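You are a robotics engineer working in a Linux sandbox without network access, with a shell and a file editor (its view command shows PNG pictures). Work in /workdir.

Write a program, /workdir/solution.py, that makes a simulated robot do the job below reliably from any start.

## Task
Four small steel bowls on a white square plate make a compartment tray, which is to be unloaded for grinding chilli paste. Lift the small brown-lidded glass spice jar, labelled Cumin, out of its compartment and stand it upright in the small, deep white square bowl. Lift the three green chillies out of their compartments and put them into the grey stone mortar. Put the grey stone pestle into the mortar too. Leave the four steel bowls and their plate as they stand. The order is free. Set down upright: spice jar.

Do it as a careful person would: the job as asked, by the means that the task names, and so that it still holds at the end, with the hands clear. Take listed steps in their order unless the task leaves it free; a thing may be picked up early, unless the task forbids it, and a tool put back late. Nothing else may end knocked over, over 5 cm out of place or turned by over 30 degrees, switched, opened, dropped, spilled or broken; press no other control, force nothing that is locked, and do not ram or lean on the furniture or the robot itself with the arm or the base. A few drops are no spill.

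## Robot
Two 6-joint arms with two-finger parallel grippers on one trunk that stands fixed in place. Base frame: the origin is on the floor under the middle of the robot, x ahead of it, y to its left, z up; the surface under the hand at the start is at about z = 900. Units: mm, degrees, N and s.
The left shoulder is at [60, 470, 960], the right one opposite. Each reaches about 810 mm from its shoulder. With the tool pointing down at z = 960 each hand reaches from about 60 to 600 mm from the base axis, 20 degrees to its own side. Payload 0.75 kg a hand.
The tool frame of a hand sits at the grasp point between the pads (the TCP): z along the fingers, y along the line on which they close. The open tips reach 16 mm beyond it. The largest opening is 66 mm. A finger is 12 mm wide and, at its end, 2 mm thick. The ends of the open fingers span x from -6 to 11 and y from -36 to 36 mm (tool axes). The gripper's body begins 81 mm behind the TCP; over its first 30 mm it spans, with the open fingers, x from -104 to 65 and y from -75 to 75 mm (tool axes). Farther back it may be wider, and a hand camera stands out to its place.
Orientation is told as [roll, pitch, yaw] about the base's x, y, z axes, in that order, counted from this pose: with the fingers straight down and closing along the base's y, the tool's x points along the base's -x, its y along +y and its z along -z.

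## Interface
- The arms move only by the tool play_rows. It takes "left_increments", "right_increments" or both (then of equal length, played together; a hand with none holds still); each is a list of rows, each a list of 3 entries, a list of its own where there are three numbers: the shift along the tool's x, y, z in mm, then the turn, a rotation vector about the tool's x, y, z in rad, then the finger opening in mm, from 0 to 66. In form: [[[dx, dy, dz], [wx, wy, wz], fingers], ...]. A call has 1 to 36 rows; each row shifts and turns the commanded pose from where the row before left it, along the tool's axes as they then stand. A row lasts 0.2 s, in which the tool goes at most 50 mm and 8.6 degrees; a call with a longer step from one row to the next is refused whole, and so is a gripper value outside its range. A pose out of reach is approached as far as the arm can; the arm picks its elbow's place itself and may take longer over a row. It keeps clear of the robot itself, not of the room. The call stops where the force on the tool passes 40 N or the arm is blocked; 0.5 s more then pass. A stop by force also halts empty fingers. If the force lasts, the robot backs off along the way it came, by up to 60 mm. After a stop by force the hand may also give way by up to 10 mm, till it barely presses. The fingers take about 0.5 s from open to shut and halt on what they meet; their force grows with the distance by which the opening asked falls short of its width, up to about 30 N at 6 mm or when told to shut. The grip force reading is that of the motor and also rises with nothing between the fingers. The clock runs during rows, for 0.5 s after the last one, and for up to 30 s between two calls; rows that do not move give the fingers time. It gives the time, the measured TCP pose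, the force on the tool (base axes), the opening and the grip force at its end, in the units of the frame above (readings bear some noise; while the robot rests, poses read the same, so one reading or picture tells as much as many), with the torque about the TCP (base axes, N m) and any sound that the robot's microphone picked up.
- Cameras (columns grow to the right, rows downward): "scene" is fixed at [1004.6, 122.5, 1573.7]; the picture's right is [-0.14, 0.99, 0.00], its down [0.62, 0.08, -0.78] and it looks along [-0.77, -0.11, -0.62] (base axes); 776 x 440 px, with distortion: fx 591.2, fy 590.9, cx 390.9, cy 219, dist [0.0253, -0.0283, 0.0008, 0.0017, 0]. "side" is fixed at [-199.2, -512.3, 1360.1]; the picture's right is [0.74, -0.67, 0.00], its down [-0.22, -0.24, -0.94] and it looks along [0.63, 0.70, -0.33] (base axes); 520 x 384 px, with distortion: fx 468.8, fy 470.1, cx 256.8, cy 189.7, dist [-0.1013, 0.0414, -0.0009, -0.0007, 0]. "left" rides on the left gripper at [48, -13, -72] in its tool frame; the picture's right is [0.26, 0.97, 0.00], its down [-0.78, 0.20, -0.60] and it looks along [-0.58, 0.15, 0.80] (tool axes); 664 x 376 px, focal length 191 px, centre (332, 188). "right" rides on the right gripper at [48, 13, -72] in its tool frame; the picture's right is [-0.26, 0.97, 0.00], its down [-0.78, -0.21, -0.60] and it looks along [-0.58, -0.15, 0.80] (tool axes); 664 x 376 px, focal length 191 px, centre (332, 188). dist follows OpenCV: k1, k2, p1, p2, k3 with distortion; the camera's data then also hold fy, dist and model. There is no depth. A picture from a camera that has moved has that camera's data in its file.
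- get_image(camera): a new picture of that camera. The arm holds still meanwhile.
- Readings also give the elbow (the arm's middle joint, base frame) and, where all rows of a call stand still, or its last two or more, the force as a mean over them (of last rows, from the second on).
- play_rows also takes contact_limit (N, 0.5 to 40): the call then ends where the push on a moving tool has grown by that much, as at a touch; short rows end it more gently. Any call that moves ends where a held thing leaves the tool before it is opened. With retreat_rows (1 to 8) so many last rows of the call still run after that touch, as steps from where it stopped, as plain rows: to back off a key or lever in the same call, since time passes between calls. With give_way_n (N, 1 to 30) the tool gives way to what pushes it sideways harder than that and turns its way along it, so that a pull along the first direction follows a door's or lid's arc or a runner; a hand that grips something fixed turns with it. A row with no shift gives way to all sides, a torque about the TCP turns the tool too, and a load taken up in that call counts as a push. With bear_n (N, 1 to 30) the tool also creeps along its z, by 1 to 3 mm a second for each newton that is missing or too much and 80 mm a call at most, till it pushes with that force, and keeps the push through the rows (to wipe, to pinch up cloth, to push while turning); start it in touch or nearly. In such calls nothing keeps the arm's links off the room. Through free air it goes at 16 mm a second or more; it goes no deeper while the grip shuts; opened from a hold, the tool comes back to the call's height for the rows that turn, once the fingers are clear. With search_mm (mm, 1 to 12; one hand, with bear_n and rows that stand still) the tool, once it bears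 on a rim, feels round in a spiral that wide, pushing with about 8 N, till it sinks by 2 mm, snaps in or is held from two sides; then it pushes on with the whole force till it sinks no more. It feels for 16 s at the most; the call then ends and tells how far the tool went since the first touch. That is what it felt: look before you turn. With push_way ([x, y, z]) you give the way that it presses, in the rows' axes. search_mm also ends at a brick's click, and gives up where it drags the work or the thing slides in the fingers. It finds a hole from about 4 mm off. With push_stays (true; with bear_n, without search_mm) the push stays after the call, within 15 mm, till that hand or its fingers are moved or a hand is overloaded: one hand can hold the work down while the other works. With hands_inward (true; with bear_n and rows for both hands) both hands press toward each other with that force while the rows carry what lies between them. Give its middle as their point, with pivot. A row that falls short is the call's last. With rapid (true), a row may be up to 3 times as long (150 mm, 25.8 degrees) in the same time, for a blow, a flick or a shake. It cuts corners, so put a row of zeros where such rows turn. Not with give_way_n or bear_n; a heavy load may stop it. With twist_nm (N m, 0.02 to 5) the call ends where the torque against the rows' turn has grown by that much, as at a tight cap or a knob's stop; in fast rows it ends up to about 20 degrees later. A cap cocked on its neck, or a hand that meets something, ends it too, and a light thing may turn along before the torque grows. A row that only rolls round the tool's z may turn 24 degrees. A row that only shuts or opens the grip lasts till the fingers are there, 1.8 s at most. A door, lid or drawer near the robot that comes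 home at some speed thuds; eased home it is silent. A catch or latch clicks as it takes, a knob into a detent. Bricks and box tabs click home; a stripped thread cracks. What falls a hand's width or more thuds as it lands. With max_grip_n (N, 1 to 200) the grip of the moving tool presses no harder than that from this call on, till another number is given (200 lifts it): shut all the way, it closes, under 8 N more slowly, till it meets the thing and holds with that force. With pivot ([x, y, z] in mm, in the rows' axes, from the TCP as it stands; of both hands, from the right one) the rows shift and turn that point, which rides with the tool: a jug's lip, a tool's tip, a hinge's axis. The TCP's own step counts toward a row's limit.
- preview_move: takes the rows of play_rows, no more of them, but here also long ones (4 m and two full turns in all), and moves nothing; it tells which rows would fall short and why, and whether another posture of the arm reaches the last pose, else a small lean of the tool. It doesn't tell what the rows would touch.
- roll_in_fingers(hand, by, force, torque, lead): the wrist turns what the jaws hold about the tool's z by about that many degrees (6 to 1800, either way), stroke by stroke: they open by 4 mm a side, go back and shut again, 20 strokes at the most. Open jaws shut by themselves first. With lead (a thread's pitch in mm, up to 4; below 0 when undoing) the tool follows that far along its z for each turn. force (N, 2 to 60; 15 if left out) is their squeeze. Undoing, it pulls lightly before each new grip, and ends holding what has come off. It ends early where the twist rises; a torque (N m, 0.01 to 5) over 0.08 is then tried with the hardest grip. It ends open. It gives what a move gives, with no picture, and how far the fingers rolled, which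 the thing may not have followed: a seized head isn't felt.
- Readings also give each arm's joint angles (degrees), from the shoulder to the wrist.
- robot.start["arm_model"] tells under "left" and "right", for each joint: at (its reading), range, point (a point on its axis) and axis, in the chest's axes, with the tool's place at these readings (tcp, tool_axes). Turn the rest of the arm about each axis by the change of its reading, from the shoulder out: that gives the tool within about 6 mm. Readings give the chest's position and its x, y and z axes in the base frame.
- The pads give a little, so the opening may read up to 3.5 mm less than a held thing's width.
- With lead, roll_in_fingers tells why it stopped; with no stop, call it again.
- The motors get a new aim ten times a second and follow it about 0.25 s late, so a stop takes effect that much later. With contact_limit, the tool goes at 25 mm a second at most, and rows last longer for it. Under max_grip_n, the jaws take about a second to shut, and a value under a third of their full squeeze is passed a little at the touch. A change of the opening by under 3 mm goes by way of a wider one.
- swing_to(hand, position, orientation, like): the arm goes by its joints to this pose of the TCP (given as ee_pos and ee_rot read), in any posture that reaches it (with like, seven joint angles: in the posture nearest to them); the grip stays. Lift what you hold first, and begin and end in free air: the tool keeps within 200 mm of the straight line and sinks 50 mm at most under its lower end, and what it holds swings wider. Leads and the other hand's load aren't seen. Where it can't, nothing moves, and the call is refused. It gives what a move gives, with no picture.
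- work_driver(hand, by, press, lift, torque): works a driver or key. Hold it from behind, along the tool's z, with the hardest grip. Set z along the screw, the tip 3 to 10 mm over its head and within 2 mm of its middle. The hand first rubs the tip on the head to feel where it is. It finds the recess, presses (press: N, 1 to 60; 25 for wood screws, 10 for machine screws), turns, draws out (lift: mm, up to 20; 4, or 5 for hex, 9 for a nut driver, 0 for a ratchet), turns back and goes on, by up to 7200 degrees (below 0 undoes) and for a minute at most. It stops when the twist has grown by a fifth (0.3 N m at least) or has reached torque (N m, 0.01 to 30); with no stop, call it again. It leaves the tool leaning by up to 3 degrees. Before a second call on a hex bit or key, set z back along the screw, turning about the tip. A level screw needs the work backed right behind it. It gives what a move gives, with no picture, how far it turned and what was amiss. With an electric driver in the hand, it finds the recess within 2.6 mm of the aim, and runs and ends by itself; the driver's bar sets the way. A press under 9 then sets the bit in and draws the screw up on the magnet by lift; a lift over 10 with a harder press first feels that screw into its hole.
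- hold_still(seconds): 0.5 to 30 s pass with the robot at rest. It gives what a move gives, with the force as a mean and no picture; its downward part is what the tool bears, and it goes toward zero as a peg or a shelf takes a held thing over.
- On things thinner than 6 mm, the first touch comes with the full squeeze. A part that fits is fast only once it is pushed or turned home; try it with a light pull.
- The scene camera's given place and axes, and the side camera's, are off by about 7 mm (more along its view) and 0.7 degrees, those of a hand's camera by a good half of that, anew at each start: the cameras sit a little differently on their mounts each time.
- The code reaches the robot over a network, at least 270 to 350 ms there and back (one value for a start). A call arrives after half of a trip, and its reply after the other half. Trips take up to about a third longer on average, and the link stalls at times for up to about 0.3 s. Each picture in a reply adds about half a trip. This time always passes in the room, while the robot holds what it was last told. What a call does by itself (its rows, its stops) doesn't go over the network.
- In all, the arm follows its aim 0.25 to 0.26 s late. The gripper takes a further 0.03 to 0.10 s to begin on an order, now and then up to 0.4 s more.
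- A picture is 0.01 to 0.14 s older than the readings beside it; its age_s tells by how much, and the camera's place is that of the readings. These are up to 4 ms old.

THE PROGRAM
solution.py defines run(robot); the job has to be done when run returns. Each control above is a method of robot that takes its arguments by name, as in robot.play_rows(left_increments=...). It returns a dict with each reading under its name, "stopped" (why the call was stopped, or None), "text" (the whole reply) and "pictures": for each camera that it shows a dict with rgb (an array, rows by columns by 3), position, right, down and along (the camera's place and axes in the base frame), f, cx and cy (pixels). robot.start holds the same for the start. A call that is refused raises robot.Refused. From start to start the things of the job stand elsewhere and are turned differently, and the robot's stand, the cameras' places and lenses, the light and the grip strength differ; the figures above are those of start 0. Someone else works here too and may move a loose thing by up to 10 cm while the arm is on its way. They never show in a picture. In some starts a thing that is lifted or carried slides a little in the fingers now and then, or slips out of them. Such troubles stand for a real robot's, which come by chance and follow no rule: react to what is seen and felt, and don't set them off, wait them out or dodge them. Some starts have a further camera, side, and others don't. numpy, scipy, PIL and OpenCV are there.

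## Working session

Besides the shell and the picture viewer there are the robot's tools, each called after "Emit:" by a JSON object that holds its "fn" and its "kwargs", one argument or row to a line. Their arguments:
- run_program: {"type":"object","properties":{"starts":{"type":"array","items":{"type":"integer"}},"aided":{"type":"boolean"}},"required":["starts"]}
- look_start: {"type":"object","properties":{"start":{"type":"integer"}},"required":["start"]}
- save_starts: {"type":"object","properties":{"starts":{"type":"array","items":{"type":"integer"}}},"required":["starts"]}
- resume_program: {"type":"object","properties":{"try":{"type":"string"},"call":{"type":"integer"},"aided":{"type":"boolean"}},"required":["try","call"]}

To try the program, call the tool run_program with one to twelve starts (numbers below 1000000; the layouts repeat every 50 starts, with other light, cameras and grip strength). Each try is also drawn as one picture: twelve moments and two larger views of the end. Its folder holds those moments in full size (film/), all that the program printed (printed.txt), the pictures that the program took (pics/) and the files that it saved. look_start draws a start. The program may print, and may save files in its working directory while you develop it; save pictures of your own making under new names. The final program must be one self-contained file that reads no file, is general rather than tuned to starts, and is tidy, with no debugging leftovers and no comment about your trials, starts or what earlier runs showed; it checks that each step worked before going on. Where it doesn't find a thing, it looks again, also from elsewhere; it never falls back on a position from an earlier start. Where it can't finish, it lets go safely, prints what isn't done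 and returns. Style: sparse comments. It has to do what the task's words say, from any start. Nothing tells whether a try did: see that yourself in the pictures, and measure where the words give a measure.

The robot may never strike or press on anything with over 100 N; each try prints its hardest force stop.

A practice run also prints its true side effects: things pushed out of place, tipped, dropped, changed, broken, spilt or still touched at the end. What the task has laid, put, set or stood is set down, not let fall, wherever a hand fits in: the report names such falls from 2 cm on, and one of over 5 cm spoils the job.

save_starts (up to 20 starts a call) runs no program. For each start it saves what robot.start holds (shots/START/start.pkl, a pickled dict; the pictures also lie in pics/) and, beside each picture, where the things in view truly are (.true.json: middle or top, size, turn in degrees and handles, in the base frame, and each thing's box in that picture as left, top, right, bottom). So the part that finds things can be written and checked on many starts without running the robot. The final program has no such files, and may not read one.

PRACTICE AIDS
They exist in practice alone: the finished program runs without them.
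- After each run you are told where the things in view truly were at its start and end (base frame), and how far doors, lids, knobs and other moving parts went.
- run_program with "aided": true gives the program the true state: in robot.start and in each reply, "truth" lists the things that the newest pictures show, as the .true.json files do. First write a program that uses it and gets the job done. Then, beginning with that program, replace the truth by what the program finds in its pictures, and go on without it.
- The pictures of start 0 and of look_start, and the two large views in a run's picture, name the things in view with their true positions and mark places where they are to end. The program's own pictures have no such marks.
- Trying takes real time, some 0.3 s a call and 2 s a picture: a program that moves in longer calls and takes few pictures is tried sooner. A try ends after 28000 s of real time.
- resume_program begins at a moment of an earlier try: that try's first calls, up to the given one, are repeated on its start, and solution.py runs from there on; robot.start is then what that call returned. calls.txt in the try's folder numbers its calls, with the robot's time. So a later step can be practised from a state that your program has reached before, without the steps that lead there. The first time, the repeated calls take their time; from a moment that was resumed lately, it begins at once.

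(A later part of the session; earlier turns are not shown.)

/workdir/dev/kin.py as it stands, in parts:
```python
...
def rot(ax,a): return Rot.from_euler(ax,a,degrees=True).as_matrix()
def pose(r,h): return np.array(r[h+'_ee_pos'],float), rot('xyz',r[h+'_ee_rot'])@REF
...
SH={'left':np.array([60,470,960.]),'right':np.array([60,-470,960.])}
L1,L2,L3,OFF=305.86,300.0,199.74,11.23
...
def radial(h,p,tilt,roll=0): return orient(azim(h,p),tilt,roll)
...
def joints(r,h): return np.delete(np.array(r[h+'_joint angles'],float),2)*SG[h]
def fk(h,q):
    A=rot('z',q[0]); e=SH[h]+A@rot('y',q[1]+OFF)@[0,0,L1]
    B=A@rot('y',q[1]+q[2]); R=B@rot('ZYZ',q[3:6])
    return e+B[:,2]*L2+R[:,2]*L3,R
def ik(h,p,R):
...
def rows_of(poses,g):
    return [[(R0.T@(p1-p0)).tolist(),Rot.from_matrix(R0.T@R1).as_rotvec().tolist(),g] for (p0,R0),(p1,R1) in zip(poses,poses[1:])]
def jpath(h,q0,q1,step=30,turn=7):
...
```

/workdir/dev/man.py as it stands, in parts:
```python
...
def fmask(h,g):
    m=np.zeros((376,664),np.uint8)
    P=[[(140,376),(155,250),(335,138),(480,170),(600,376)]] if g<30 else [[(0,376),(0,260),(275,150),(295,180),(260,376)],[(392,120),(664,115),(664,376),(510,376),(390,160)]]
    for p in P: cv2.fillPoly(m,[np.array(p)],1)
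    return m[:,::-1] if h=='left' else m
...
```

View /workdir/dev/g1.png

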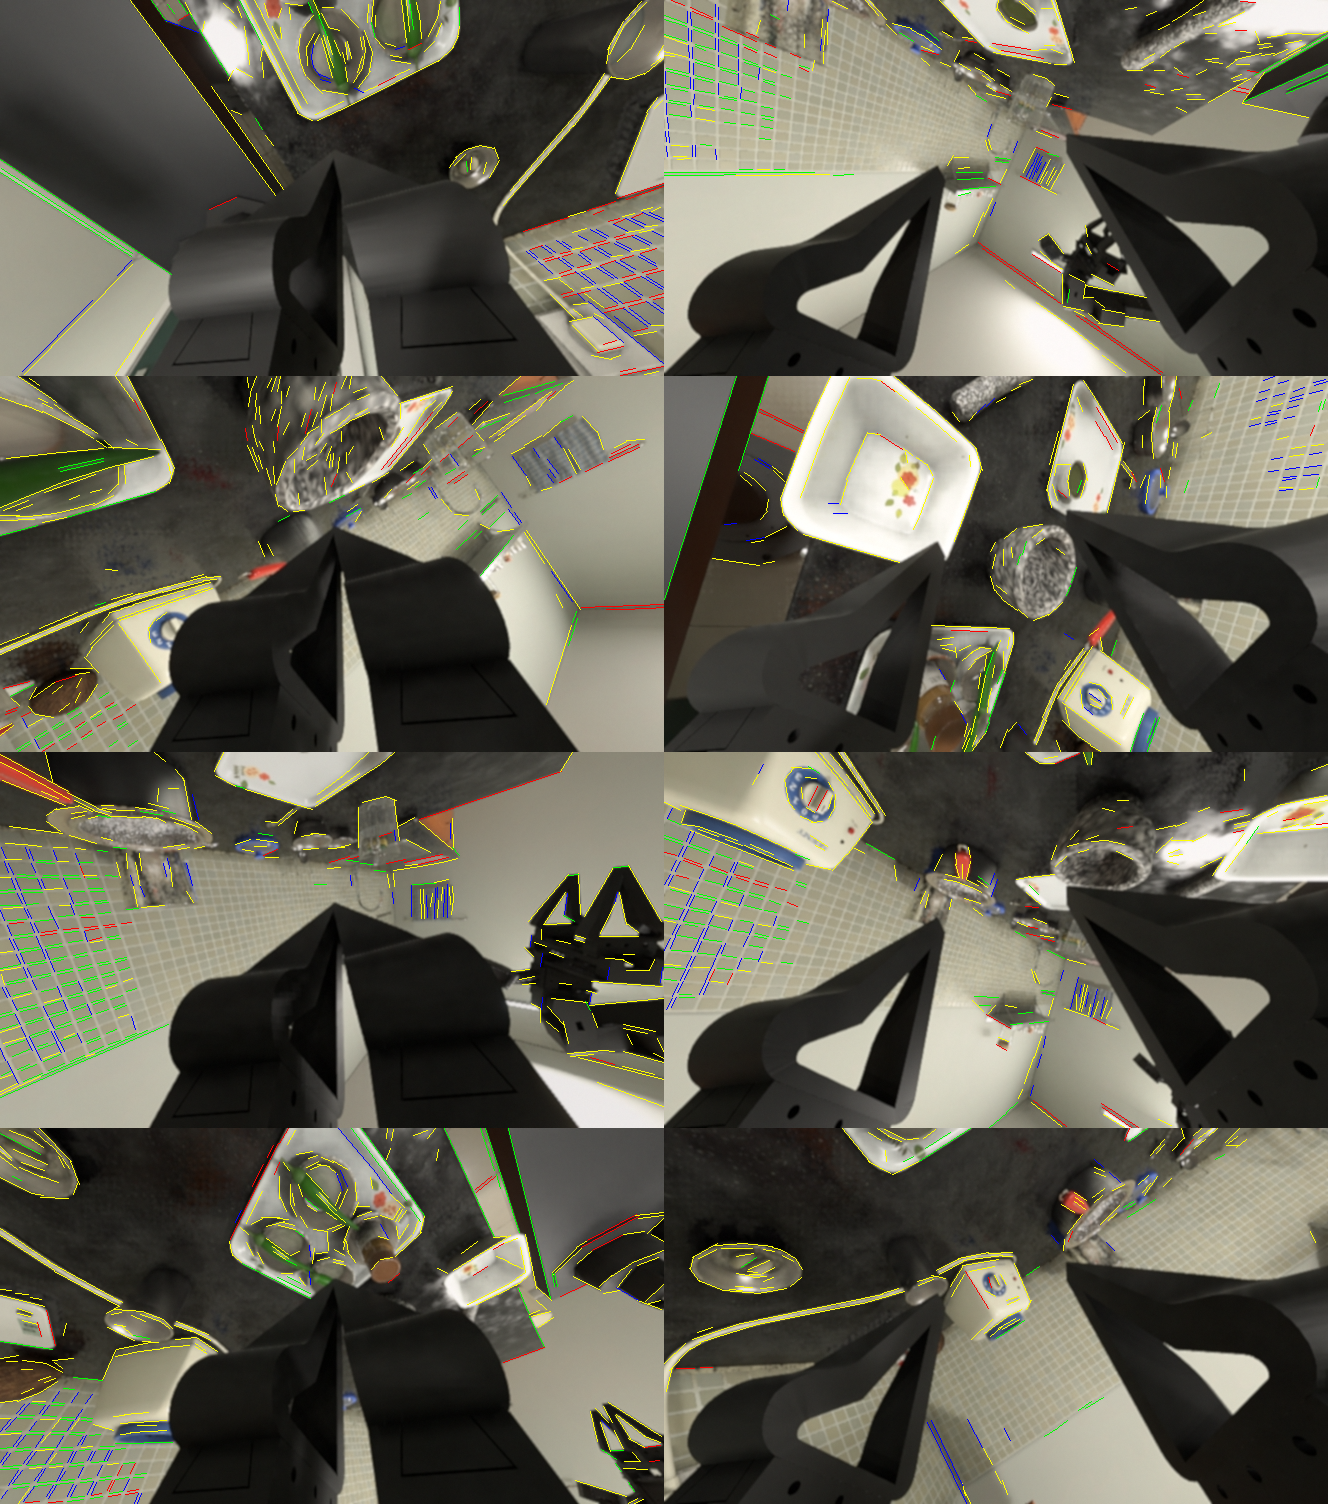

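```bash
cd /workdir; cat > dev/man2.py <<'E'
import sys,pickle,cv2,time; sys.path.insert(0,'dev')
from kin import *
from man import fmask
np.set_printoptions(suppress=True,linewidth=200,precision=2)
LSD=cv2.createLineSegmentDetector(cv2.LSD_REFINE_STD,1.0,0.6,0.6)
def lines(c,mask):
    g=cv2.cvtColor(c['rgb'],cv2.COLOR_RGB2GRAY)
    g2=cv2.resize(cv2.GaussianBlur(g,(0,0),0.6),None,fx=1.5,fy=1.5,interpolation=cv2.INTER_CUBIC)
    s=(LSD.detect(g2)[0].reshape(-1,2,2).astype(float)+0.5)/1.5-0.5
    L=np.linalg.norm(s[:,0]-s[:,1],axis=1); mid=s.mean(1).round().astype(int).clip(0,[663,375])
    k=(L>10)&(mask[mid[:,1],mid[:,0]]==0); s=s[k]; L=L[k]
    M=np.array([c['right'],c['down'],c['along']])
    r=np.concatenate([(s+0.5-[c['cx'],c['cy']])/c['f'],np.ones((len(s),2,1))],2)@M
    n=np.cross(r[:,0],r[:,1]); n/=np.linalg.norm(n,axis=1,keepdims=True)
    return n,np.hypot(0.35/L,0.003)
def axes(h,q):
    A=rot('z',q[0]); B=A@rot('y',q[1]+q[2]); C=B@rot('z',q[3]); R=B@rot('ZYZ',q[3:6])
    e=SH[h]+A@rot('y',q[1]+OFF)@[0,0,L1]; w=e+B[:,2]*L2
    return np.array([A[:,2],A[:,1],A[:,1],B[:,2],C[:,1],R[:,2]]),np.array([SH[h],SH[h],e,w,w,w])
def basis(h,q):
    a,o=axes(h,q); p,R=fk(h,q)
    return np.array([a[0],a[1],a[3],a[4],a[5],R[:,0],R[:,1],a[1]*(np.linalg.norm(o[3,:2]-SH[h][:2])-420)/100,[1,0,0],[0,1,0]]).T
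def fit(D,prior,tols=[.08,.06,.04,.03,.02,.015,.01,.007,.004,.004,.004,.004],base=None):
    x=np.zeros(len(prior))
    for tol in tols:
        H=np.diag(1/prior**2); g=x/prior**2
        for B,n,sig in D:
            m=n@Rot.from_rotvec(B@x+(0 if base is None else base)).as_matrix().T; k=np.abs(m).argmin(1); e=m[np.arange(len(m)),k]
            J=np.cross(m,np.eye(3)[k])@B; v=sig**2+tol**2; w=1/v/(1+e*e/v/2)**2
            H+=(J*w[:,None]).T@J; g+=J.T@(w*e)
        x=x-np.linalg.solve(H,g)
    return x
if __name__=='__main__':
  for s in map(int,sys.argv[1:]):
    st,log=pickle.load(open(f'runs/003_start{s}/log.pkl','rb'))
    for h in('right','left'):
        L=[e for e in log if h in e['pics']]
        D=[(basis(h,joints(e['r'],h)),*lines(e['pics'][h],fmask(h,e['r'][h+'_grip_width']))) for e in L]
        x=fit(D,np.radians([2,2,2,2,2,.4,.4,.5,.5,.5]),tols=[.08,.06,.04,.03,.02,.015,.01,.007]+[.004]*20); print(s,h,np.degrees(x))
        res=np.array([fk(h,joints(e['r'],h))[1].T@np.degrees(fit([(np.eye(3),n,sig)],np.radians([1,1,1.]),[.015,.01,.007,.004,.002]+[0]*15,B@x)) for (B,n,sig),e in zip(D,L)])
        print('  res',res.std(0),np.abs(res).max(0))
        if s==1 and h=='right': print(np.c_[res,np.sign([e['q']-e['q0'] for e in L]),[e['q'].round() for e in L]])
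E
python3 dev/man2.py 1 3 8 11 16
```

```text
1 right [ 0.39  0.06 -1.03 -0.57  1.36  0.14  0.02 -0.02 -0.04 -0.03]
  res [0.37 0.27 0.34] [1.41 0.66 1.17]
[[  -0.04   -0.01   -0.01   -1.     -1.      1.      1.     -1.      1.     32.     -2.     75.      1.     99.    131.  ]
 [   0.08    0.29    0.31    1.      1.      1.     -1.     -1.     -1.     54.     15.     85.      0.     10.    -38.  ]
 [   0.     -0.21   -0.24   -1.     -1.      1.     -1.      1.      1.     48.     12.     90.     -0.     19.     25.  ]
 [   0.59    0.23    0.24    1.      1.     -1.     -1.      1.      1.     63.     19.     70.     -5.     48.    110.  ]
 [   0.19    0.09   -0.26   -1.      1.     -1.      1.     -1.     -1.     55.     31.     46.      0.     38.     -7.  ]
 [  -0.16   -0.08   -0.05   -1.     -1.      1.     -1.      1.     -1.     38.      1.     85.      0.     43.    -37.  ]
 [   0.08   -0.3     0.04   -1.      1.     -1.      1.      1.      1.     30.      2.     71.     10.     94.    -25.  ]
 [  -0.05   -0.06   -0.24   -1.     -1.      1.     -1.     -1.      1.     27.     -9.     93.     -0.     48.     31.  ]
 [   0.02   -0.08   -0.16    1.      1.     -1.      1.      1.     -1.     34.     15.     57.     13.     93.    -20.  ]
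 [   0.38    0.64   -0.22    1.      1.     -1.     -1.     -1.      1.     44.     37.     47.      0.     50.     68.  ]
 [  -0.06    0.01    0.02    1.     -1.     -1.      1.      1.     -1.     59.     25.     31.      3.    118.     40.  ]
 [   0.16   -0.08    0.29   -1.     -1.      1.     -1.     -1.     -1.     58.     -3.     91.     -0.     33.    -24.  ]
 [   0.27    0.11   -0.1    -1.      1.     -1.     -1.      1.     -1.     43.      4.     84.     -1.     63.   -103.  ]
 [   0.44    0.53    1.17    1.      1.     -1.      1.     -1.      1.     43.     33.     48.      0.     53.    -43.  ]
 [  -0.16    0.04   -0.29   -1.     -1.      1.     -1.      1.      1.     20.     16.     71.     -0.     68.     29.  ]
 [   0.04    0.22    0.14    1.      1.     -1.      1.      1.     -1.     38.     29.     30.     -0.     79.    -67.  ]
 [  -0.58    0.49    0.74    1.     -1.      1.      1.     -1.      1.     52.     18.     74.      0.     33.    -10.  ]
 [  -0.24    0.21   -0.08   -1.     -1.     -1.     -1.      1.     -1.     29.     -4.     69.     -3.    106.    -47.  ]
 [  -0.63    0.25    0.53    1.      1.     -1.      1.     -1.     -1.     47.     26.     54.     -0.     48.   -140.  ]
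 [  -0.2    -0.38   -0.21   -1.      1.     -1.      1.      1.      1.     37.     27.     42.      0.     63.    -56.  ]
 [   0.1     0.26   -0.1     1.     -1.      1.      1.      1.      1.     55.     25.     57.      2.     97.      3.  ]
 [  -0.09   -0.      0.19   -1.     -1.      1.      1.     -1.     -1.     45.     -3.     84.      3.     62.   -118.  ]
 [   0.12   -0.28    0.02    1.      1.     -1.     -1.     -1.      1.     63.     24.     67.     -0.     42.    -13.  ]
 [   0.55   -0.36   -0.18   -1.     -1.      1.      1.      1.     -1.     60.     20.     69.     11.     60.    -30.  ]
 [   0.06    0.02   -0.04   -1.     -1.      1.     -1.      1.     -1.     39.      8.     72.     -4.     88.    -65.  ]
 [   0.19    0.66    0.29   -1.     -1.      1.      1.     -1.      1.     38.    -15.    100.      0.     54.     46.  ]
 [   1.41    0.32   -0.33    1.      1.     -1.     -1.      1.     -1.     53.     15.     63.     -3.     88.    -49.  ]
 [  -0.08   -0.      0.13   -1.     -1.     -1.      1.      1.      1.     42.      6.     56.      3.    118.    111.  ]
 [  -0.06    0.26   -0.52    1.     -1.      1.     -1.     -1.     -1.     49.    -13.     94.     -0.     48.     25.  ]
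 [  -0.37    0.18   -0.24    1.      1.     -1.      1.     -1.     -1.     65.     -1.     90.     -0.     25.    -53.  ]]
1 left [-0.52 -0.2   1.84  2.03 -1.08  0.07  0.18 -0.    0.08 -0.19]
  res [0.28 0.38 0.24] [0.86 1.21 0.83]
3 right [-0.68  0.27  1.76 -0.73 -4.56  0.1   0.23 -0.03  0.12  0.26]
  res [0.29 0.31 0.37] [0.96 0.89 1.29]
3 left [ 0.2  -0.07 -0.84  0.66 -1.34  0.01 -0.1  -0.01  0.06  0.08]
  res [0.28 0.26 0.21] [1.02 1.   0.56]
8 right [ 0.8  -0.4  -2.77 -0.04  1.53 -0.22 -0.19 -0.03 -0.12  0.16]
  res [0.51 0.27 0.31] [2.12 0.79 0.95]
8 left [-0.49 -0.28  1.54 -0.01  0.41 -0.04 -0.07 -0.02  0.13 -0.22]
  res [0.18 0.33 0.28] [0.36 1.02 1.03]
11 right [-0.48  0.45  2.32  0.06 -1.47  0.02  0.09  0.02  0.15 -0.03]
  res [0.15 0.22 0.23] [0.48 0.58 0.74]
11 left [-0.83  0.2   2.39  0.28 -0.8  -0.29  0.09  0.09  0.11 -0.34]
  res [0.52 0.33 0.34] [2.69 1.45 1.33]
16 right [-0.06  0.03 -0.21  1.21  1.22 -0.18  0.3  -0.03  0.03 -0.02]
  res [0.24 0.23 0.25] [0.8  1.03 0.96]
16 left [ 0.04 -0.02 -0.24  1.64 -1.5   0.06 -0.21 -0.03  0.05 -0.38]
  res [0.15 0.22 0.23] [0.4  0.77 1.01]
```

```bash
cd /workdir; cat > solution.py <<'E'
import sys,pickle,numpy as np
sys.path.insert(0,'/workdir/dev')
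from kin import *
def run(robot):
    r=robot.start; log=[]
    Q={h:ik(h,*pose(r,h)) for h in('left','right')}
    def go(h,p,tilt,roll,g=66,pic=None,R=None):
        p=np.array(p,float); q=ik(h,p,radial(h,p,tilt,roll) if R is None else R)
        rows=rows_of(jpath(h,Q[h],q),g)+[[[0,0,0],[0,0,0],g]]
        for i in range(0,len(rows),36): r=robot.play_rows(**{h+'_increments':rows[i:i+36]})
        e=dict(h=h,q0=Q[h],q=q,r=r,pics={}); Q[h]=q
        if r['stopped']: print(r['stopped'])
        for c in ([h] if pic is None else pic):
            im=robot.get_image(camera=c); e['pics'].update(im['pictures']); e['truth']=im['truth']
        log.append(e)
    go('right',(400,-130,1120),0,45,pic=[])
    go('left',(330,70,1160),60,0,g=66,pic=[])
    for g in (66,16):
        for roll in (-170,-125,-80,-35,10,55,100,145)[::1 if g==66 else -1]: go('right',(420,-110,1150),0,roll,g=g,pic=['left','scene','right'])
    go('left',(300,400,1170),0,0,pic=[])
    for g in (66,50,35,20,0): go('right',(450,-300,1200),70,0,g=g)
    pickle.dump((robot.start,log),open('log.pkl','wb'))
E
```

```text
(no output)
```

Emit:
{"fn": "run_program", "kwargs": {
  "starts": [0],
  "aided": true
}}

```text
start 0: the program crashed; ended at 6 s after 2 calls; force stops 0; side effects: none; picture: runs/004_start0/film.png
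truly, at the start (base frame, mm): spice jar middle [403.0, -73.0, 957.0], turned -90.0 degrees; square bowl middle [326.0, 71.0, 929.0], turned 1.0 degrees; chilli middle [403.0, -167.0, 949.0], turned -90.0 degrees; mortar middle [521.0, 117.0, 945.0], turned -89.0 degrees; chilli middle [497.0, -73.0, 949.0], turned -90.0 degrees; chilli middle [497.0, -167.0, 949.0], turned -90.0 degrees; pestle middle [371.0, 267.0, 919.0], turned 107.0 degrees; lid middle [403.0, -73.0, 1001.0], turned -90.0 degrees; small steel bowl middle [403.0, -167.0, 921.0], turned -90.0 degrees; small steel bowl middle [403.0, -73.0, 921.0], turned -90.0 degrees; square plate middle [450.0, -120.0, 908.0], turned -90.0 degrees; small steel bowl middle [497.0, -167.0, 921.0], turned -90.0 degrees; small steel bowl middle [497.0, -73.0, 921.0], turned -90.0 degrees; chilli paste bowl middle [585.0, 297.0, 918.0], turned -90.0 degrees
truly, at the end (base frame, mm): spice jar middle [403.0, -73.0, 957.0], turned -90.0 degrees; square bowl middle [326.0, 71.0, 929.0], turned 1.0 degrees; chilli middle [403.0, -167.0, 949.0], turned -90.0 degrees; mortar middle [521.0, 117.0, 945.0], turned -89.0 degrees; chilli middle [497.0, -73.0, 949.0], turned -90.0 degrees; chilli middle [497.0, -167.0, 949.0], turned -90.0 degrees; pestle middle [371.0, 267.0, 919.0], turned 107.0 degrees; lid middle [403.0, -73.0, 1001.0], turned -90.0 degrees; small steel bowl middle [403.0, -167.0, 921.0], turned -90.0 degrees; small steel bowl middle [403.0, -73.0, 921.0], turned -90.0 degrees; square plate middle [450.0, -120.0, 908.0], turned -90.0 degrees; small steel bowl middle [497.0, -167.0, 921.0], turned -90.0 degrees; small steel bowl middle [497.0, -73.0, 921.0], turned -90.0 degrees; steel tumbler middle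 [694.0, -287.0, 953.0], turned -90.0 degrees; chilli paste bowl middle [585.0, 297.0, 918.0], turned -90.0 degrees; peeled garlic clove middle [560.0, -429.0, 908.0]
Traceback (most recent call last):
  File "solution.py", line 19, in run
    for roll in (-170,-125,-80,-35,10,55,100,145)[::1 if g==66 else -1]: go('right',(420,-110,1150),0,roll,g=g,pic=['left','scene','right'])
                                                                         ~~^^^^^^^^^^^^^^^^^^^^^^^^^^^^^^^^^^^^^^^^^^^^^^^^^^^^^^^^^^^^^^^^^
  File "solution.py", line 9, in go
    rows=rows_of(jpath(h,Q[h],q),g)+[[[0,0,0],[0,0,0],g]]
                 ~~~~~^^^^^^^^^^
  File "/workdir/dev/kin.py", line 32, in jpath
    P=[fk(h,q0+(q1-q0)*t) for t in np.linspace(0,1,n+1)]
                ~~^~~
TypeError: unsupported operand type(s) for -: 'NoneType' and 'float'
```

```bash
cd /workdir; python3 - <<'E'
import pickle,cv2,numpy as np
st,log=pickle.load(open('runs/004_start0/log.pkl','rb'))
G=lambda im:(255*(im/255.)**0.55).astype(np.uint8)[:,:,::-1]
ims=[cv2.resize(G(e['pics']['left']['rgb'])[100:376,180:480],None,fx=1.4,fy=1.4,interpolation=cv2.INTER_CUBIC)[::-1,::-1] for e in log[2:10]]
a=np.vstack([np.hstack(ims[:4]),np.hstack(ims[4:])])
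ims=[cv2.resize(G(e['pics']['scene']['rgb'])[0:193,160:370],(420,386),interpolation=cv2.INTER_CUBIC) for e in log[2:10]]
cv2.imwrite('dev/g1.png',np.vstack([a,np.hstack(ims[:4]),np.hstack(ims[4:])]))
E
```

```text
Traceback (most recent call last):
  File "<stdin>", line 2, in <module>
FileNotFoundError: [Errno 2] No such file or directory: 'runs/004_start0/log.pkl'
```

View /workdir/dev/g1.png

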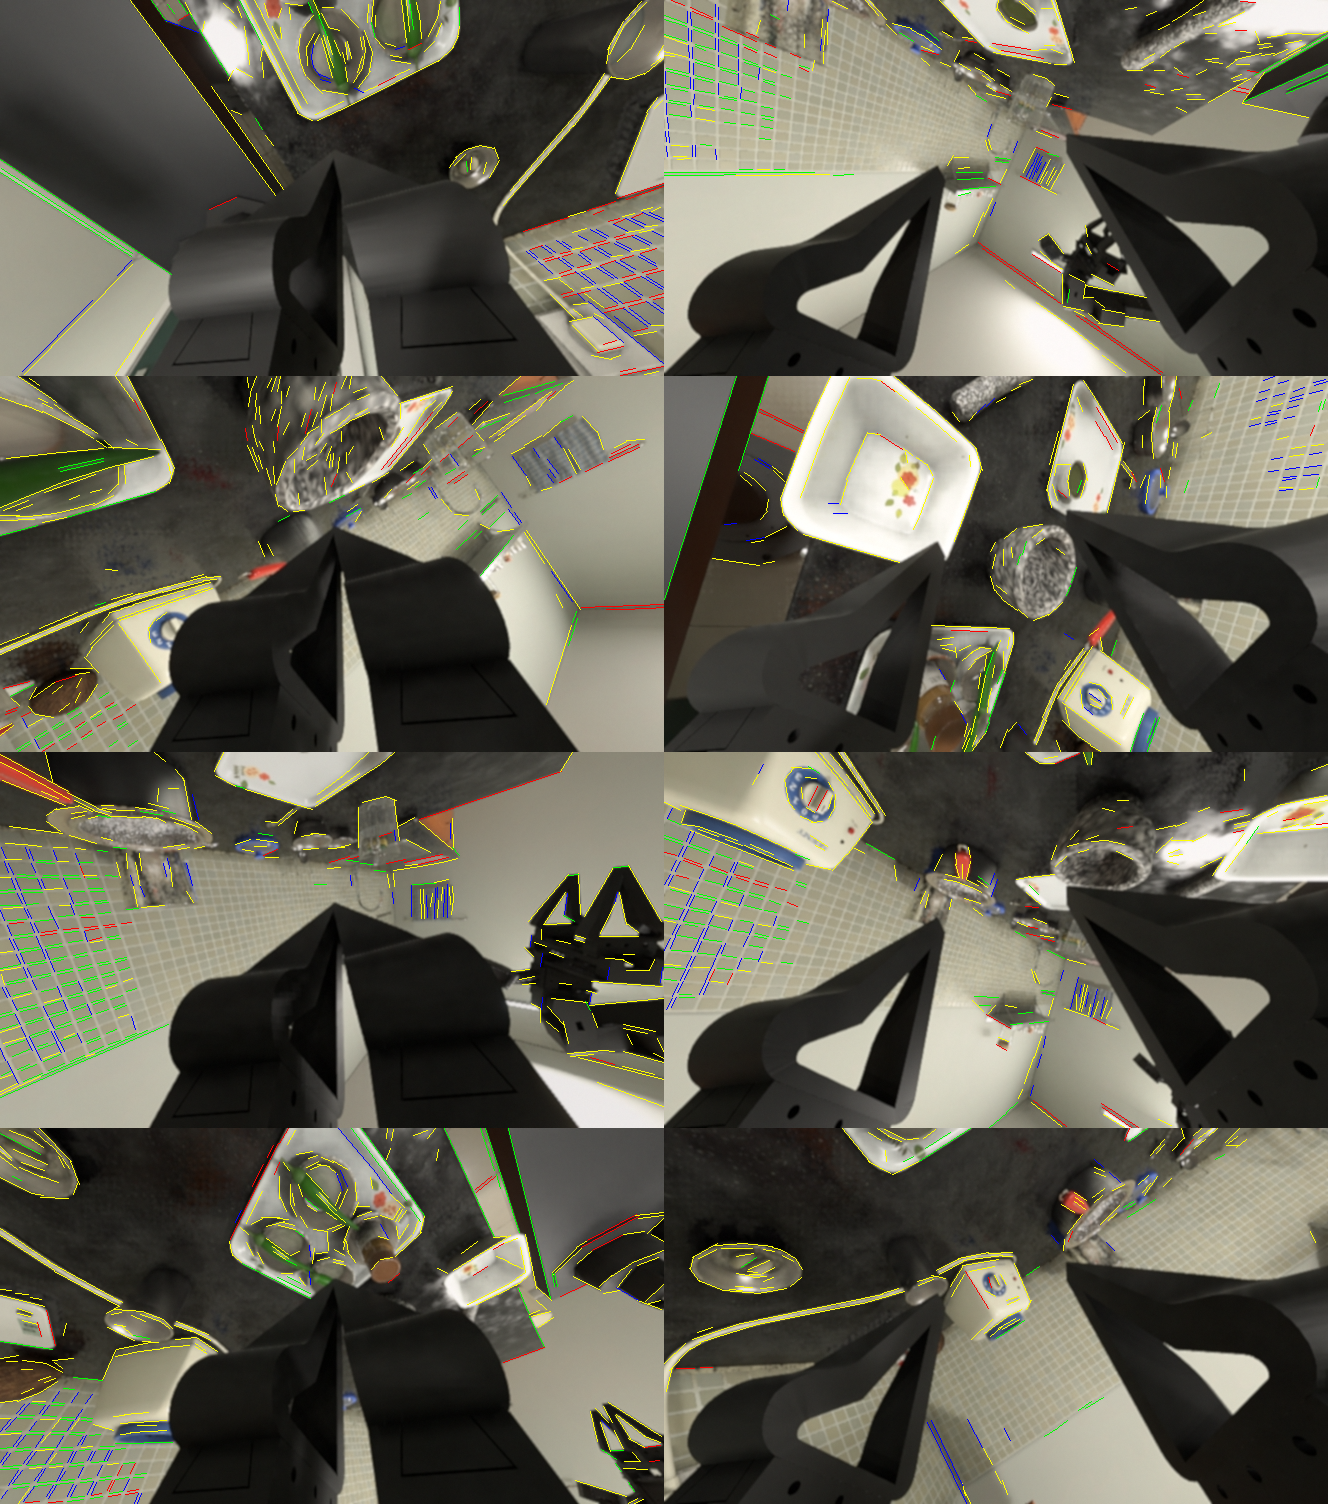

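```bash
cd /workdir; sed -i 's/(420,-110,1150)/(380,-130,1130)/; s/(330,70,1160),60/(310,50,1140),60/; s/(400,-130,1120)/(380,-130,1130)/' solution.py; rm dev/g1.png
```

```text
(no output)
```

Emit:
{"fn": "run_program", "kwargs": {
  "starts": [0],
  "aided": true
}}

```text
start 0: the program ran to its end; ended at 94 s after 77 calls; force stops 0; side effects: none; picture: runs/005_start0/film.png
truly, at the start (base frame, mm): spice jar middle [403.0, -73.0, 957.0], turned -90.0 degrees; square bowl middle [326.0, 71.0, 929.0], turned 1.0 degrees; chilli middle [403.0, -167.0, 949.0], turned -90.0 degrees; mortar middle [521.0, 117.0, 945.0], turned -89.0 degrees; chilli middle [497.0, -73.0, 949.0], turned -90.0 degrees; chilli middle [497.0, -167.0, 949.0], turned -90.0 degrees; pestle middle [371.0, 267.0, 919.0], turned 107.0 degrees; lid middle [403.0, -73.0, 1001.0], turned -90.0 degrees; small steel bowl middle [403.0, -167.0, 921.0], turned -90.0 degrees; small steel bowl middle [403.0, -73.0, 921.0], turned -90.0 degrees; square plate middle [450.0, -120.0, 908.0], turned -90.0 degrees; small steel bowl middle [497.0, -167.0, 921.0], turned -90.0 degrees; small steel bowl middle [497.0, -73.0, 921.0], turned -90.0 degrees; chilli paste bowl middle [585.0, 297.0, 918.0], turned -90.0 degrees
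truly, at the end (base frame, mm): spice jar middle [403.0, -73.0, 957.0], turned -90.0 degrees; square bowl middle [326.0, 71.0, 929.0], turned 1.0 degrees; chilli middle [403.0, -167.0, 949.0], turned -90.0 degrees; mortar middle [521.0, 117.0, 945.0], turned -89.0 degrees; chilli middle [497.0, -73.0, 949.0], turned -90.0 degrees; chilli middle [497.0, -167.0, 949.0], turned -90.0 degrees; pestle middle [371.0, 267.0, 919.0], turned 107.0 degrees; lid middle [403.0, -73.0, 1001.0], turned -90.0 degrees; small steel bowl middle [497.0, -167.0, 921.0], turned -90.0 degrees; small steel bowl middle [403.0, -167.0, 921.0], turned -90.0 degrees; peeled garlic clove middle [560.0, -429.0, 908.0]; garlic bowl middle [570.0, -430.0, 912.0], turned -90.0 degrees; peeled garlic clove middle [580.0, -431.0, 908.0]; square plate middle [450.0, -120.0, 908.0], turned -90.0 degrees; steel tumbler middle [694.0, -287.0, 953.0], turned -90.0 degrees; small steel bowl middle [497.0, -73.0, 921.0], turned -90.0 degrees
```

```bash
cd /workdir; python3 - <<'E'
import pickle,cv2,numpy as np
st,log=pickle.load(open('runs/005_start0/log.pkl','rb'))
G=lambda im:(255*(im/255.)**0.55).astype(np.uint8)[:,:,::-1]
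ims=[cv2.resize(G(e['pics']['left']['rgb'])[100:376,180:480],None,fx=1.4,fy=1.4,interpolation=cv2.INTER_CUBIC)[::-1,::-1] for e in log[2:10]]
a=np.vstack([np.hstack(ims[:4]),np.hstack(ims[4:])])
ims=[cv2.resize(G(e['pics']['scene']['rgb'])[0:193,160:370],(420,386),interpolation=cv2.INTER_CUBIC) for e in log[2:10]]
cv2.imwrite('dev/g1.png',np.vstack([a,np.hstack(ims[:4]),np.hstack(ims[4:])]))
E
```

```text
(no output)
```

View /workdir/dev/g1.png

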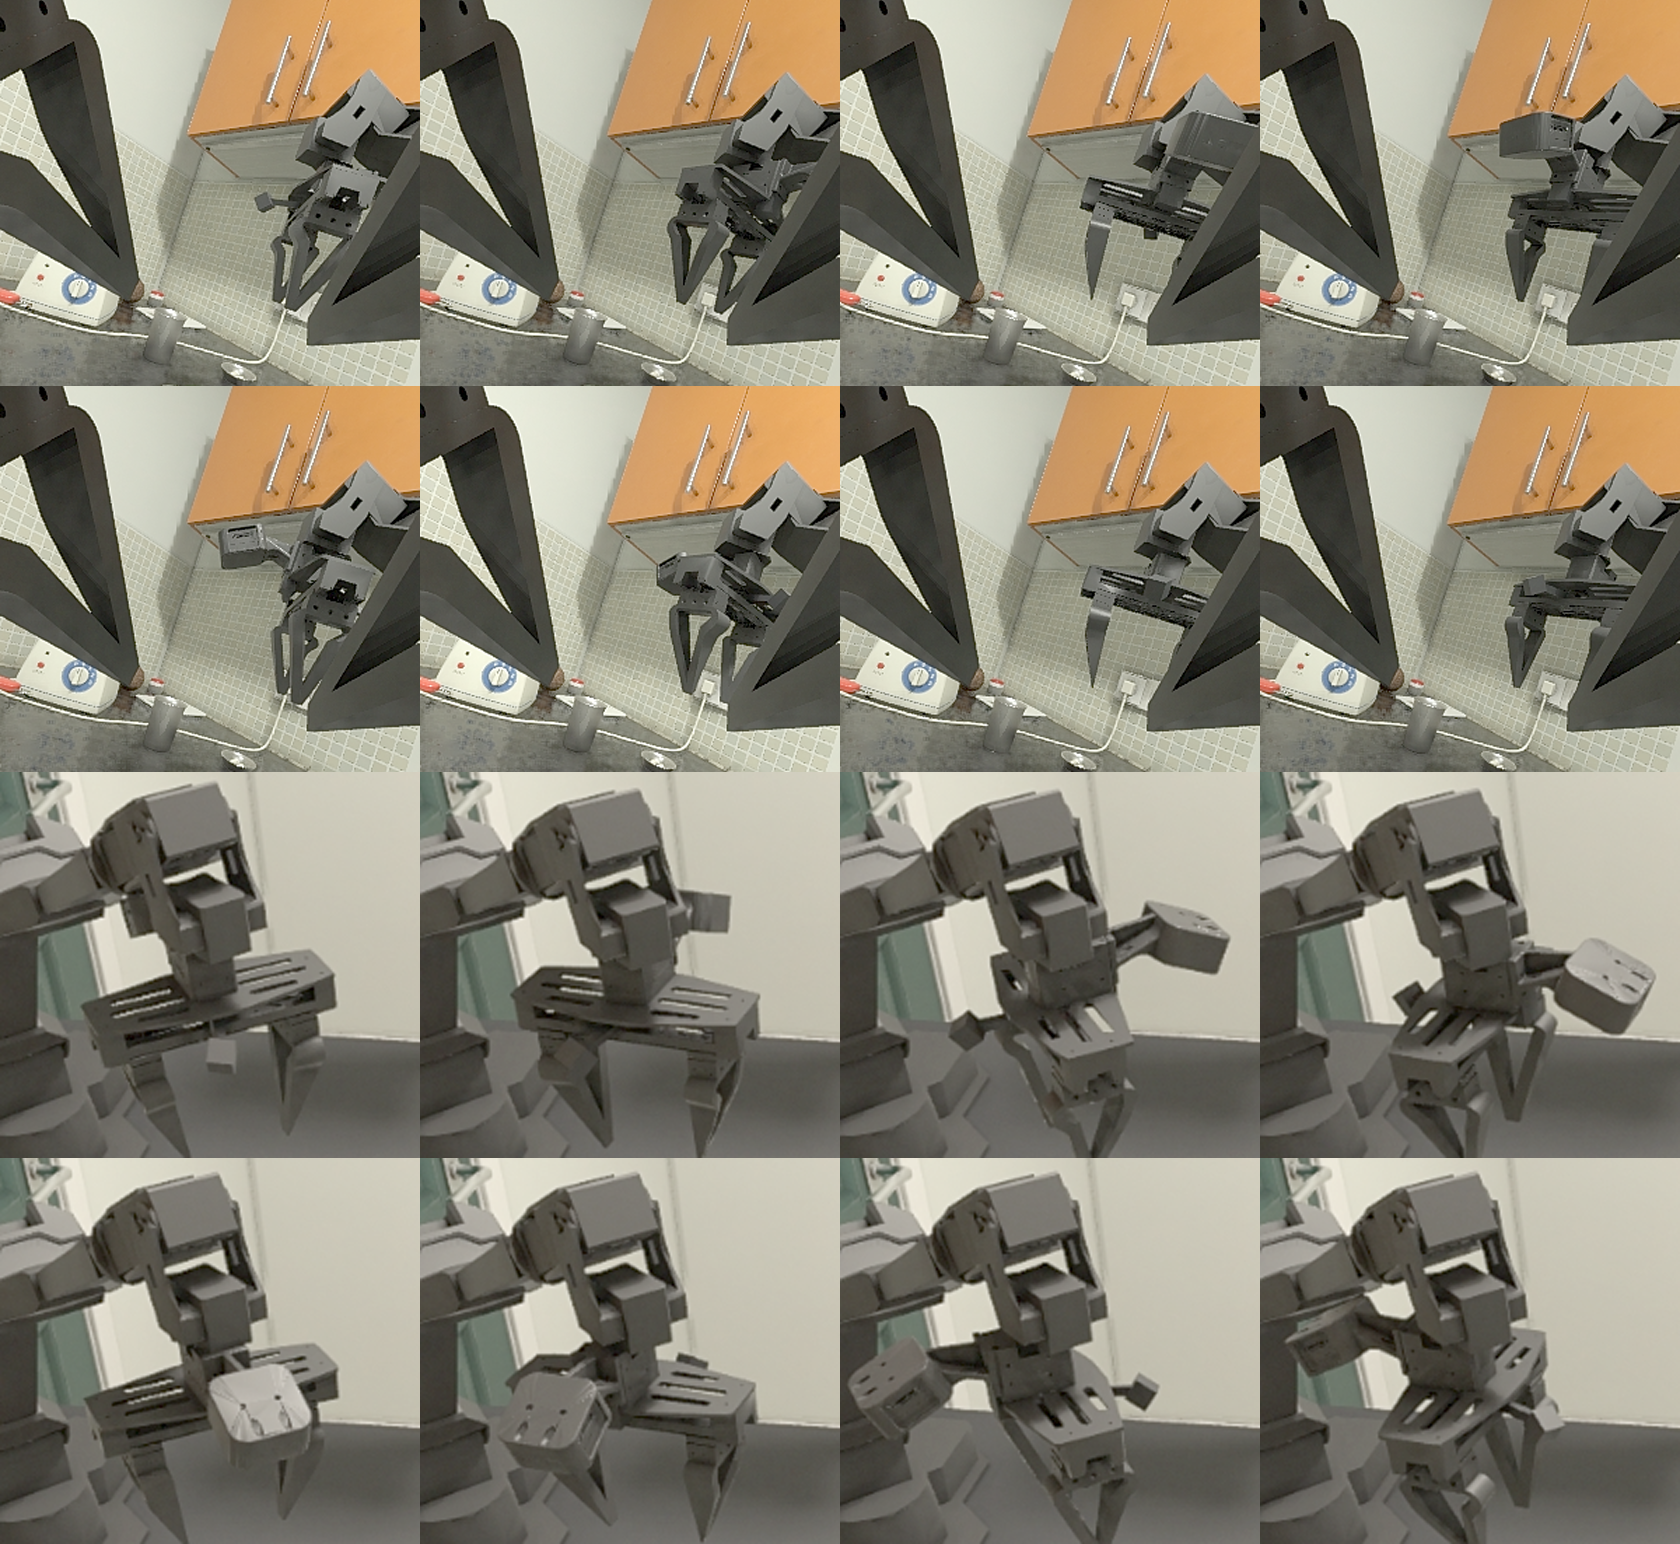

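```bash
cd /workdir; python3 - <<'E'
import pickle,cv2,numpy as np
st,log=pickle.load(open('runs/005_start0/log.pkl','rb'))
G=lambda im:(255*(im/255.)**0.5).astype(np.uint8)[:,:,::-1]
out=[]
for e in (log[-5],log[-2]):
    im=cv2.resize(G(e['pics']['right']['rgb'])[100:],None,fx=2.5,fy=2.5,interpolation=cv2.INTER_CUBIC)
    print(e['r']['right_grip_width'])
    out.append(im)
cv2.imwrite('dev/g1.png',np.vstack(out))
E
```

```text
65.9
20.2
```

View /workdir/dev/g1.png

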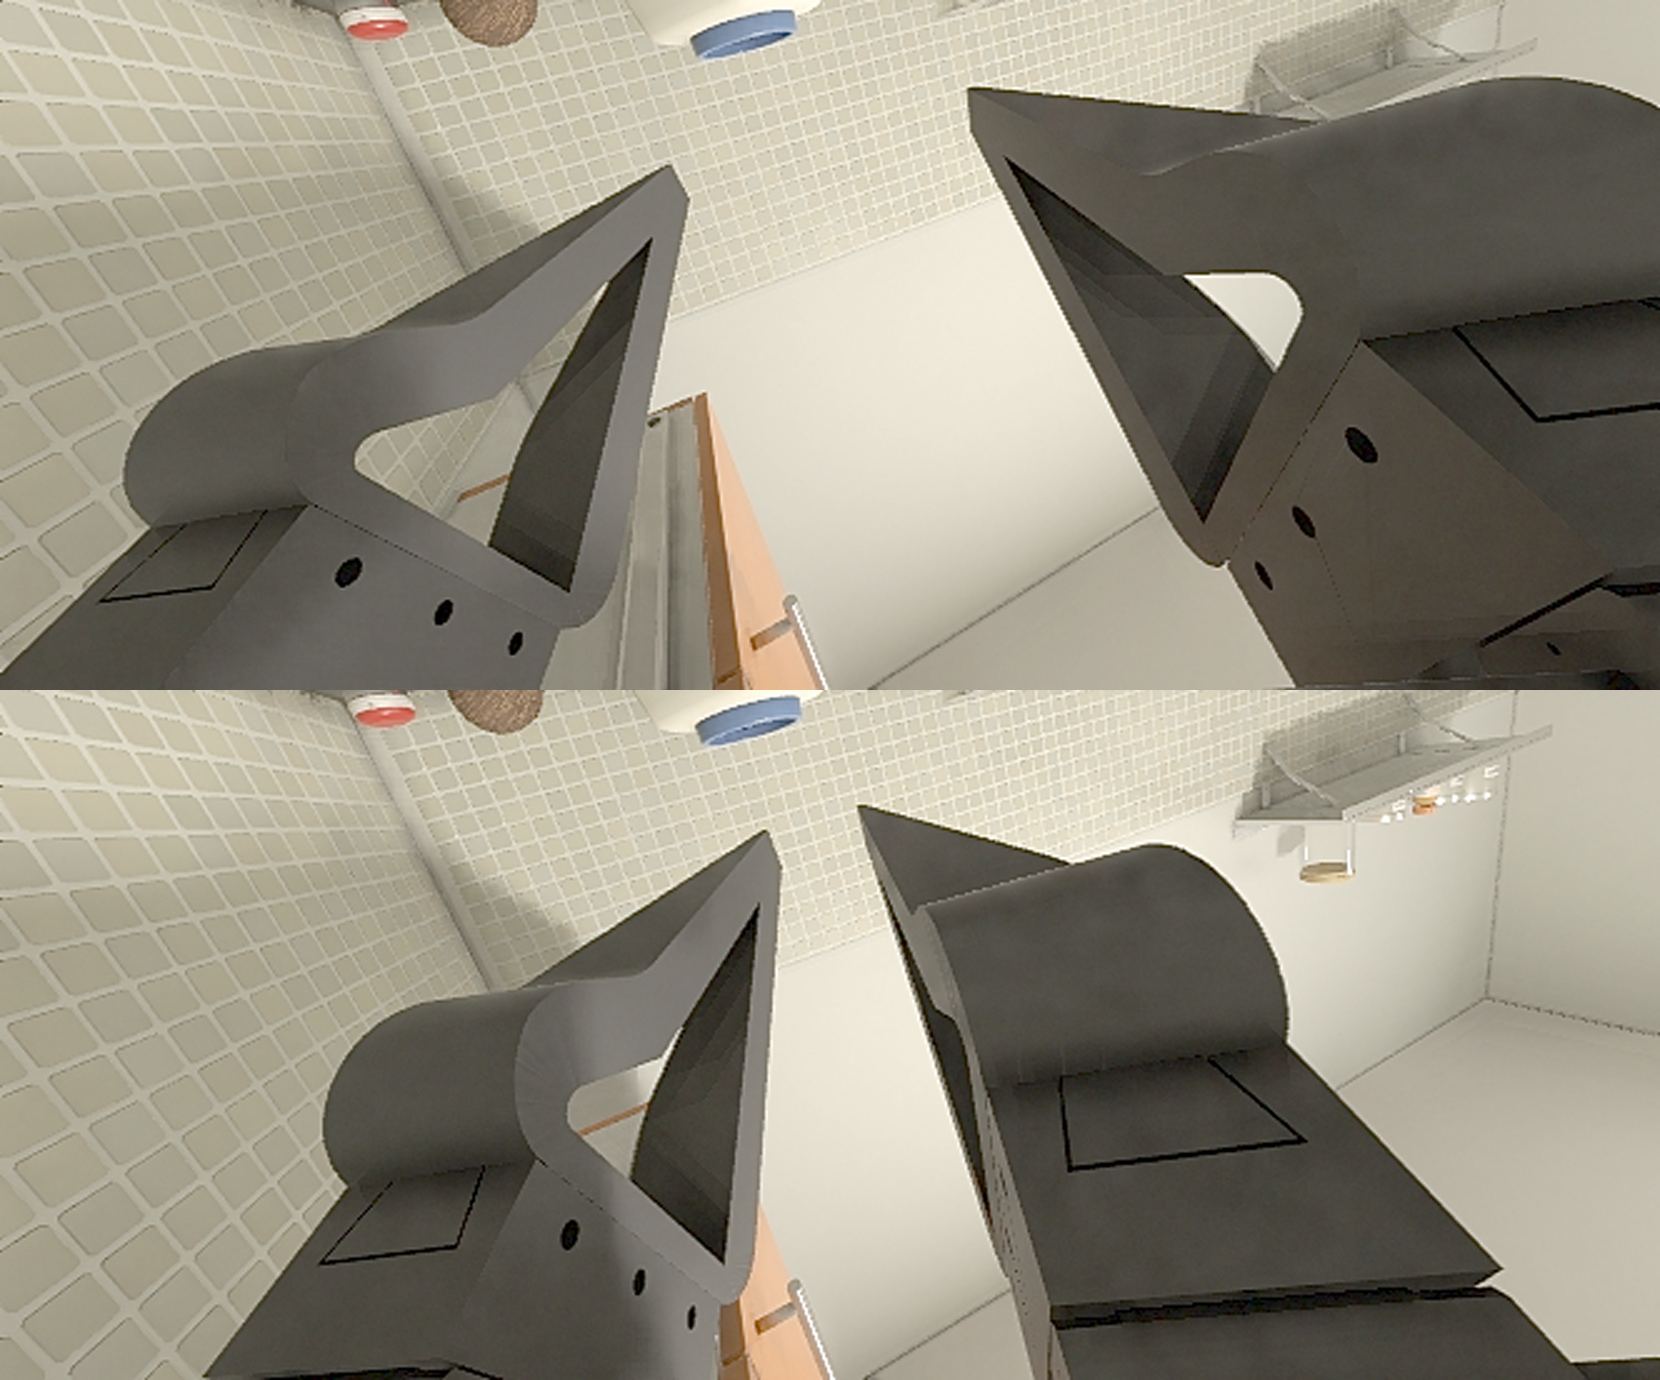

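```bash
cd /workdir; python3 - <<'E'
import numpy as np
from scipy.optimize import least_squares
np.set_printoptions(suppress=True,precision=1,linewidth=200)
N=None
P=dict(A=[(669,166),(969,88),(766,830),(859,805)],B=[(689,200),(971,128),(781,865),N],C=[(612,590),(1195,540),(750,1280),N],
D=[(312,505),(1361,341),(537,1159),(986,1088)],E=[(150,528),N,(347,1186),(1286,1040)],F=[(265,349),(1500,80),(440,1001),(1140,847)],
G=[(470,323),(1145,175),(640,975),(915,912)],H=[(124,475),N,(323,1130),N],I=[N,N,(204,1375),(1502,1269)],J=[(560,628),(1226,564),(720,1305),N],
h1=[(652,238),(1004,155),(759,902),N],h2=[(571,591),(1204,523),(724,1263),N],s1=[(348,572),(1361,444),(570,1234),N])
M=np.array([[-.2567,.9665,0],[-.7753,-.2059,-.5971],[-.5771,-.1533,.8022]]); c0=np.array([48,13,-72.])
cfg=[(-1,65.9,0),(1,65.9,0),(-1,20.2,690),(1,20.2,690)]
def pr(X,k,dy):
    s,g,o=cfg[k]; q=M@(np.array([X[0],s*(X[1]+g/2),X[2]])-c0-[0,dy,0]); u=q[:2]/q[2]*191.2+[332,188]
    return np.array([u[0]*2.5,(u[1]-100)*2.5+o])
K=[(370,335),(1320,123),(540,985),(1070,862)]
def res(x):
    r=[]
    for i,(n,o) in enumerate(P.items()):
        for k,u in enumerate(o):
            if u: r+=list(pr(x[3+3*i:6+3*i],k,x[0])-u)
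    for k,u in enumerate(K):
        a=pr(x[3:6]+[0,.5,0],k,x[0]); b=pr([x[1],x[2],-25],k,x[0]); d=(b-a)/np.linalg.norm(b-a); r.append(d[0]*(u-a)[1]-d[1]*(u-a)[0])
    return r
s=least_squares(res,np.r_[0,10,10,np.tile([0,5,-20.],len(P))],loss='soft_l1')
print(s.x[:3],np.abs(s.fun).max(),np.abs(s.fun).mean())
for n,X in zip(P,s.x[3:].reshape(-1,3)): print(n,X)
E
```

```text
[ 2.  13.3 24.9] 36.41316148808323 2.4644819010153984
A [ 6.  -0.  20.2]
B [-3.2 -0.5 20. ]
C [-35.2  10.8 -46.1]
D [ 16.4   7.8 -52.8]
E [ 16.5  26.2 -53.1]
F [ 22.5  24.9 -37.1]
G [ 16.6   5.7 -32.2]
H [ 21.1  26.5 -50.6]
I [ 16.4  26.8 -64.7]
J [-21.2   7.4 -53.4]
h1 [0.1 1.3 2. ]
h2 [-20.8   7.6 -49.2]
s1 [  9.6   7.5 -56.1]
```

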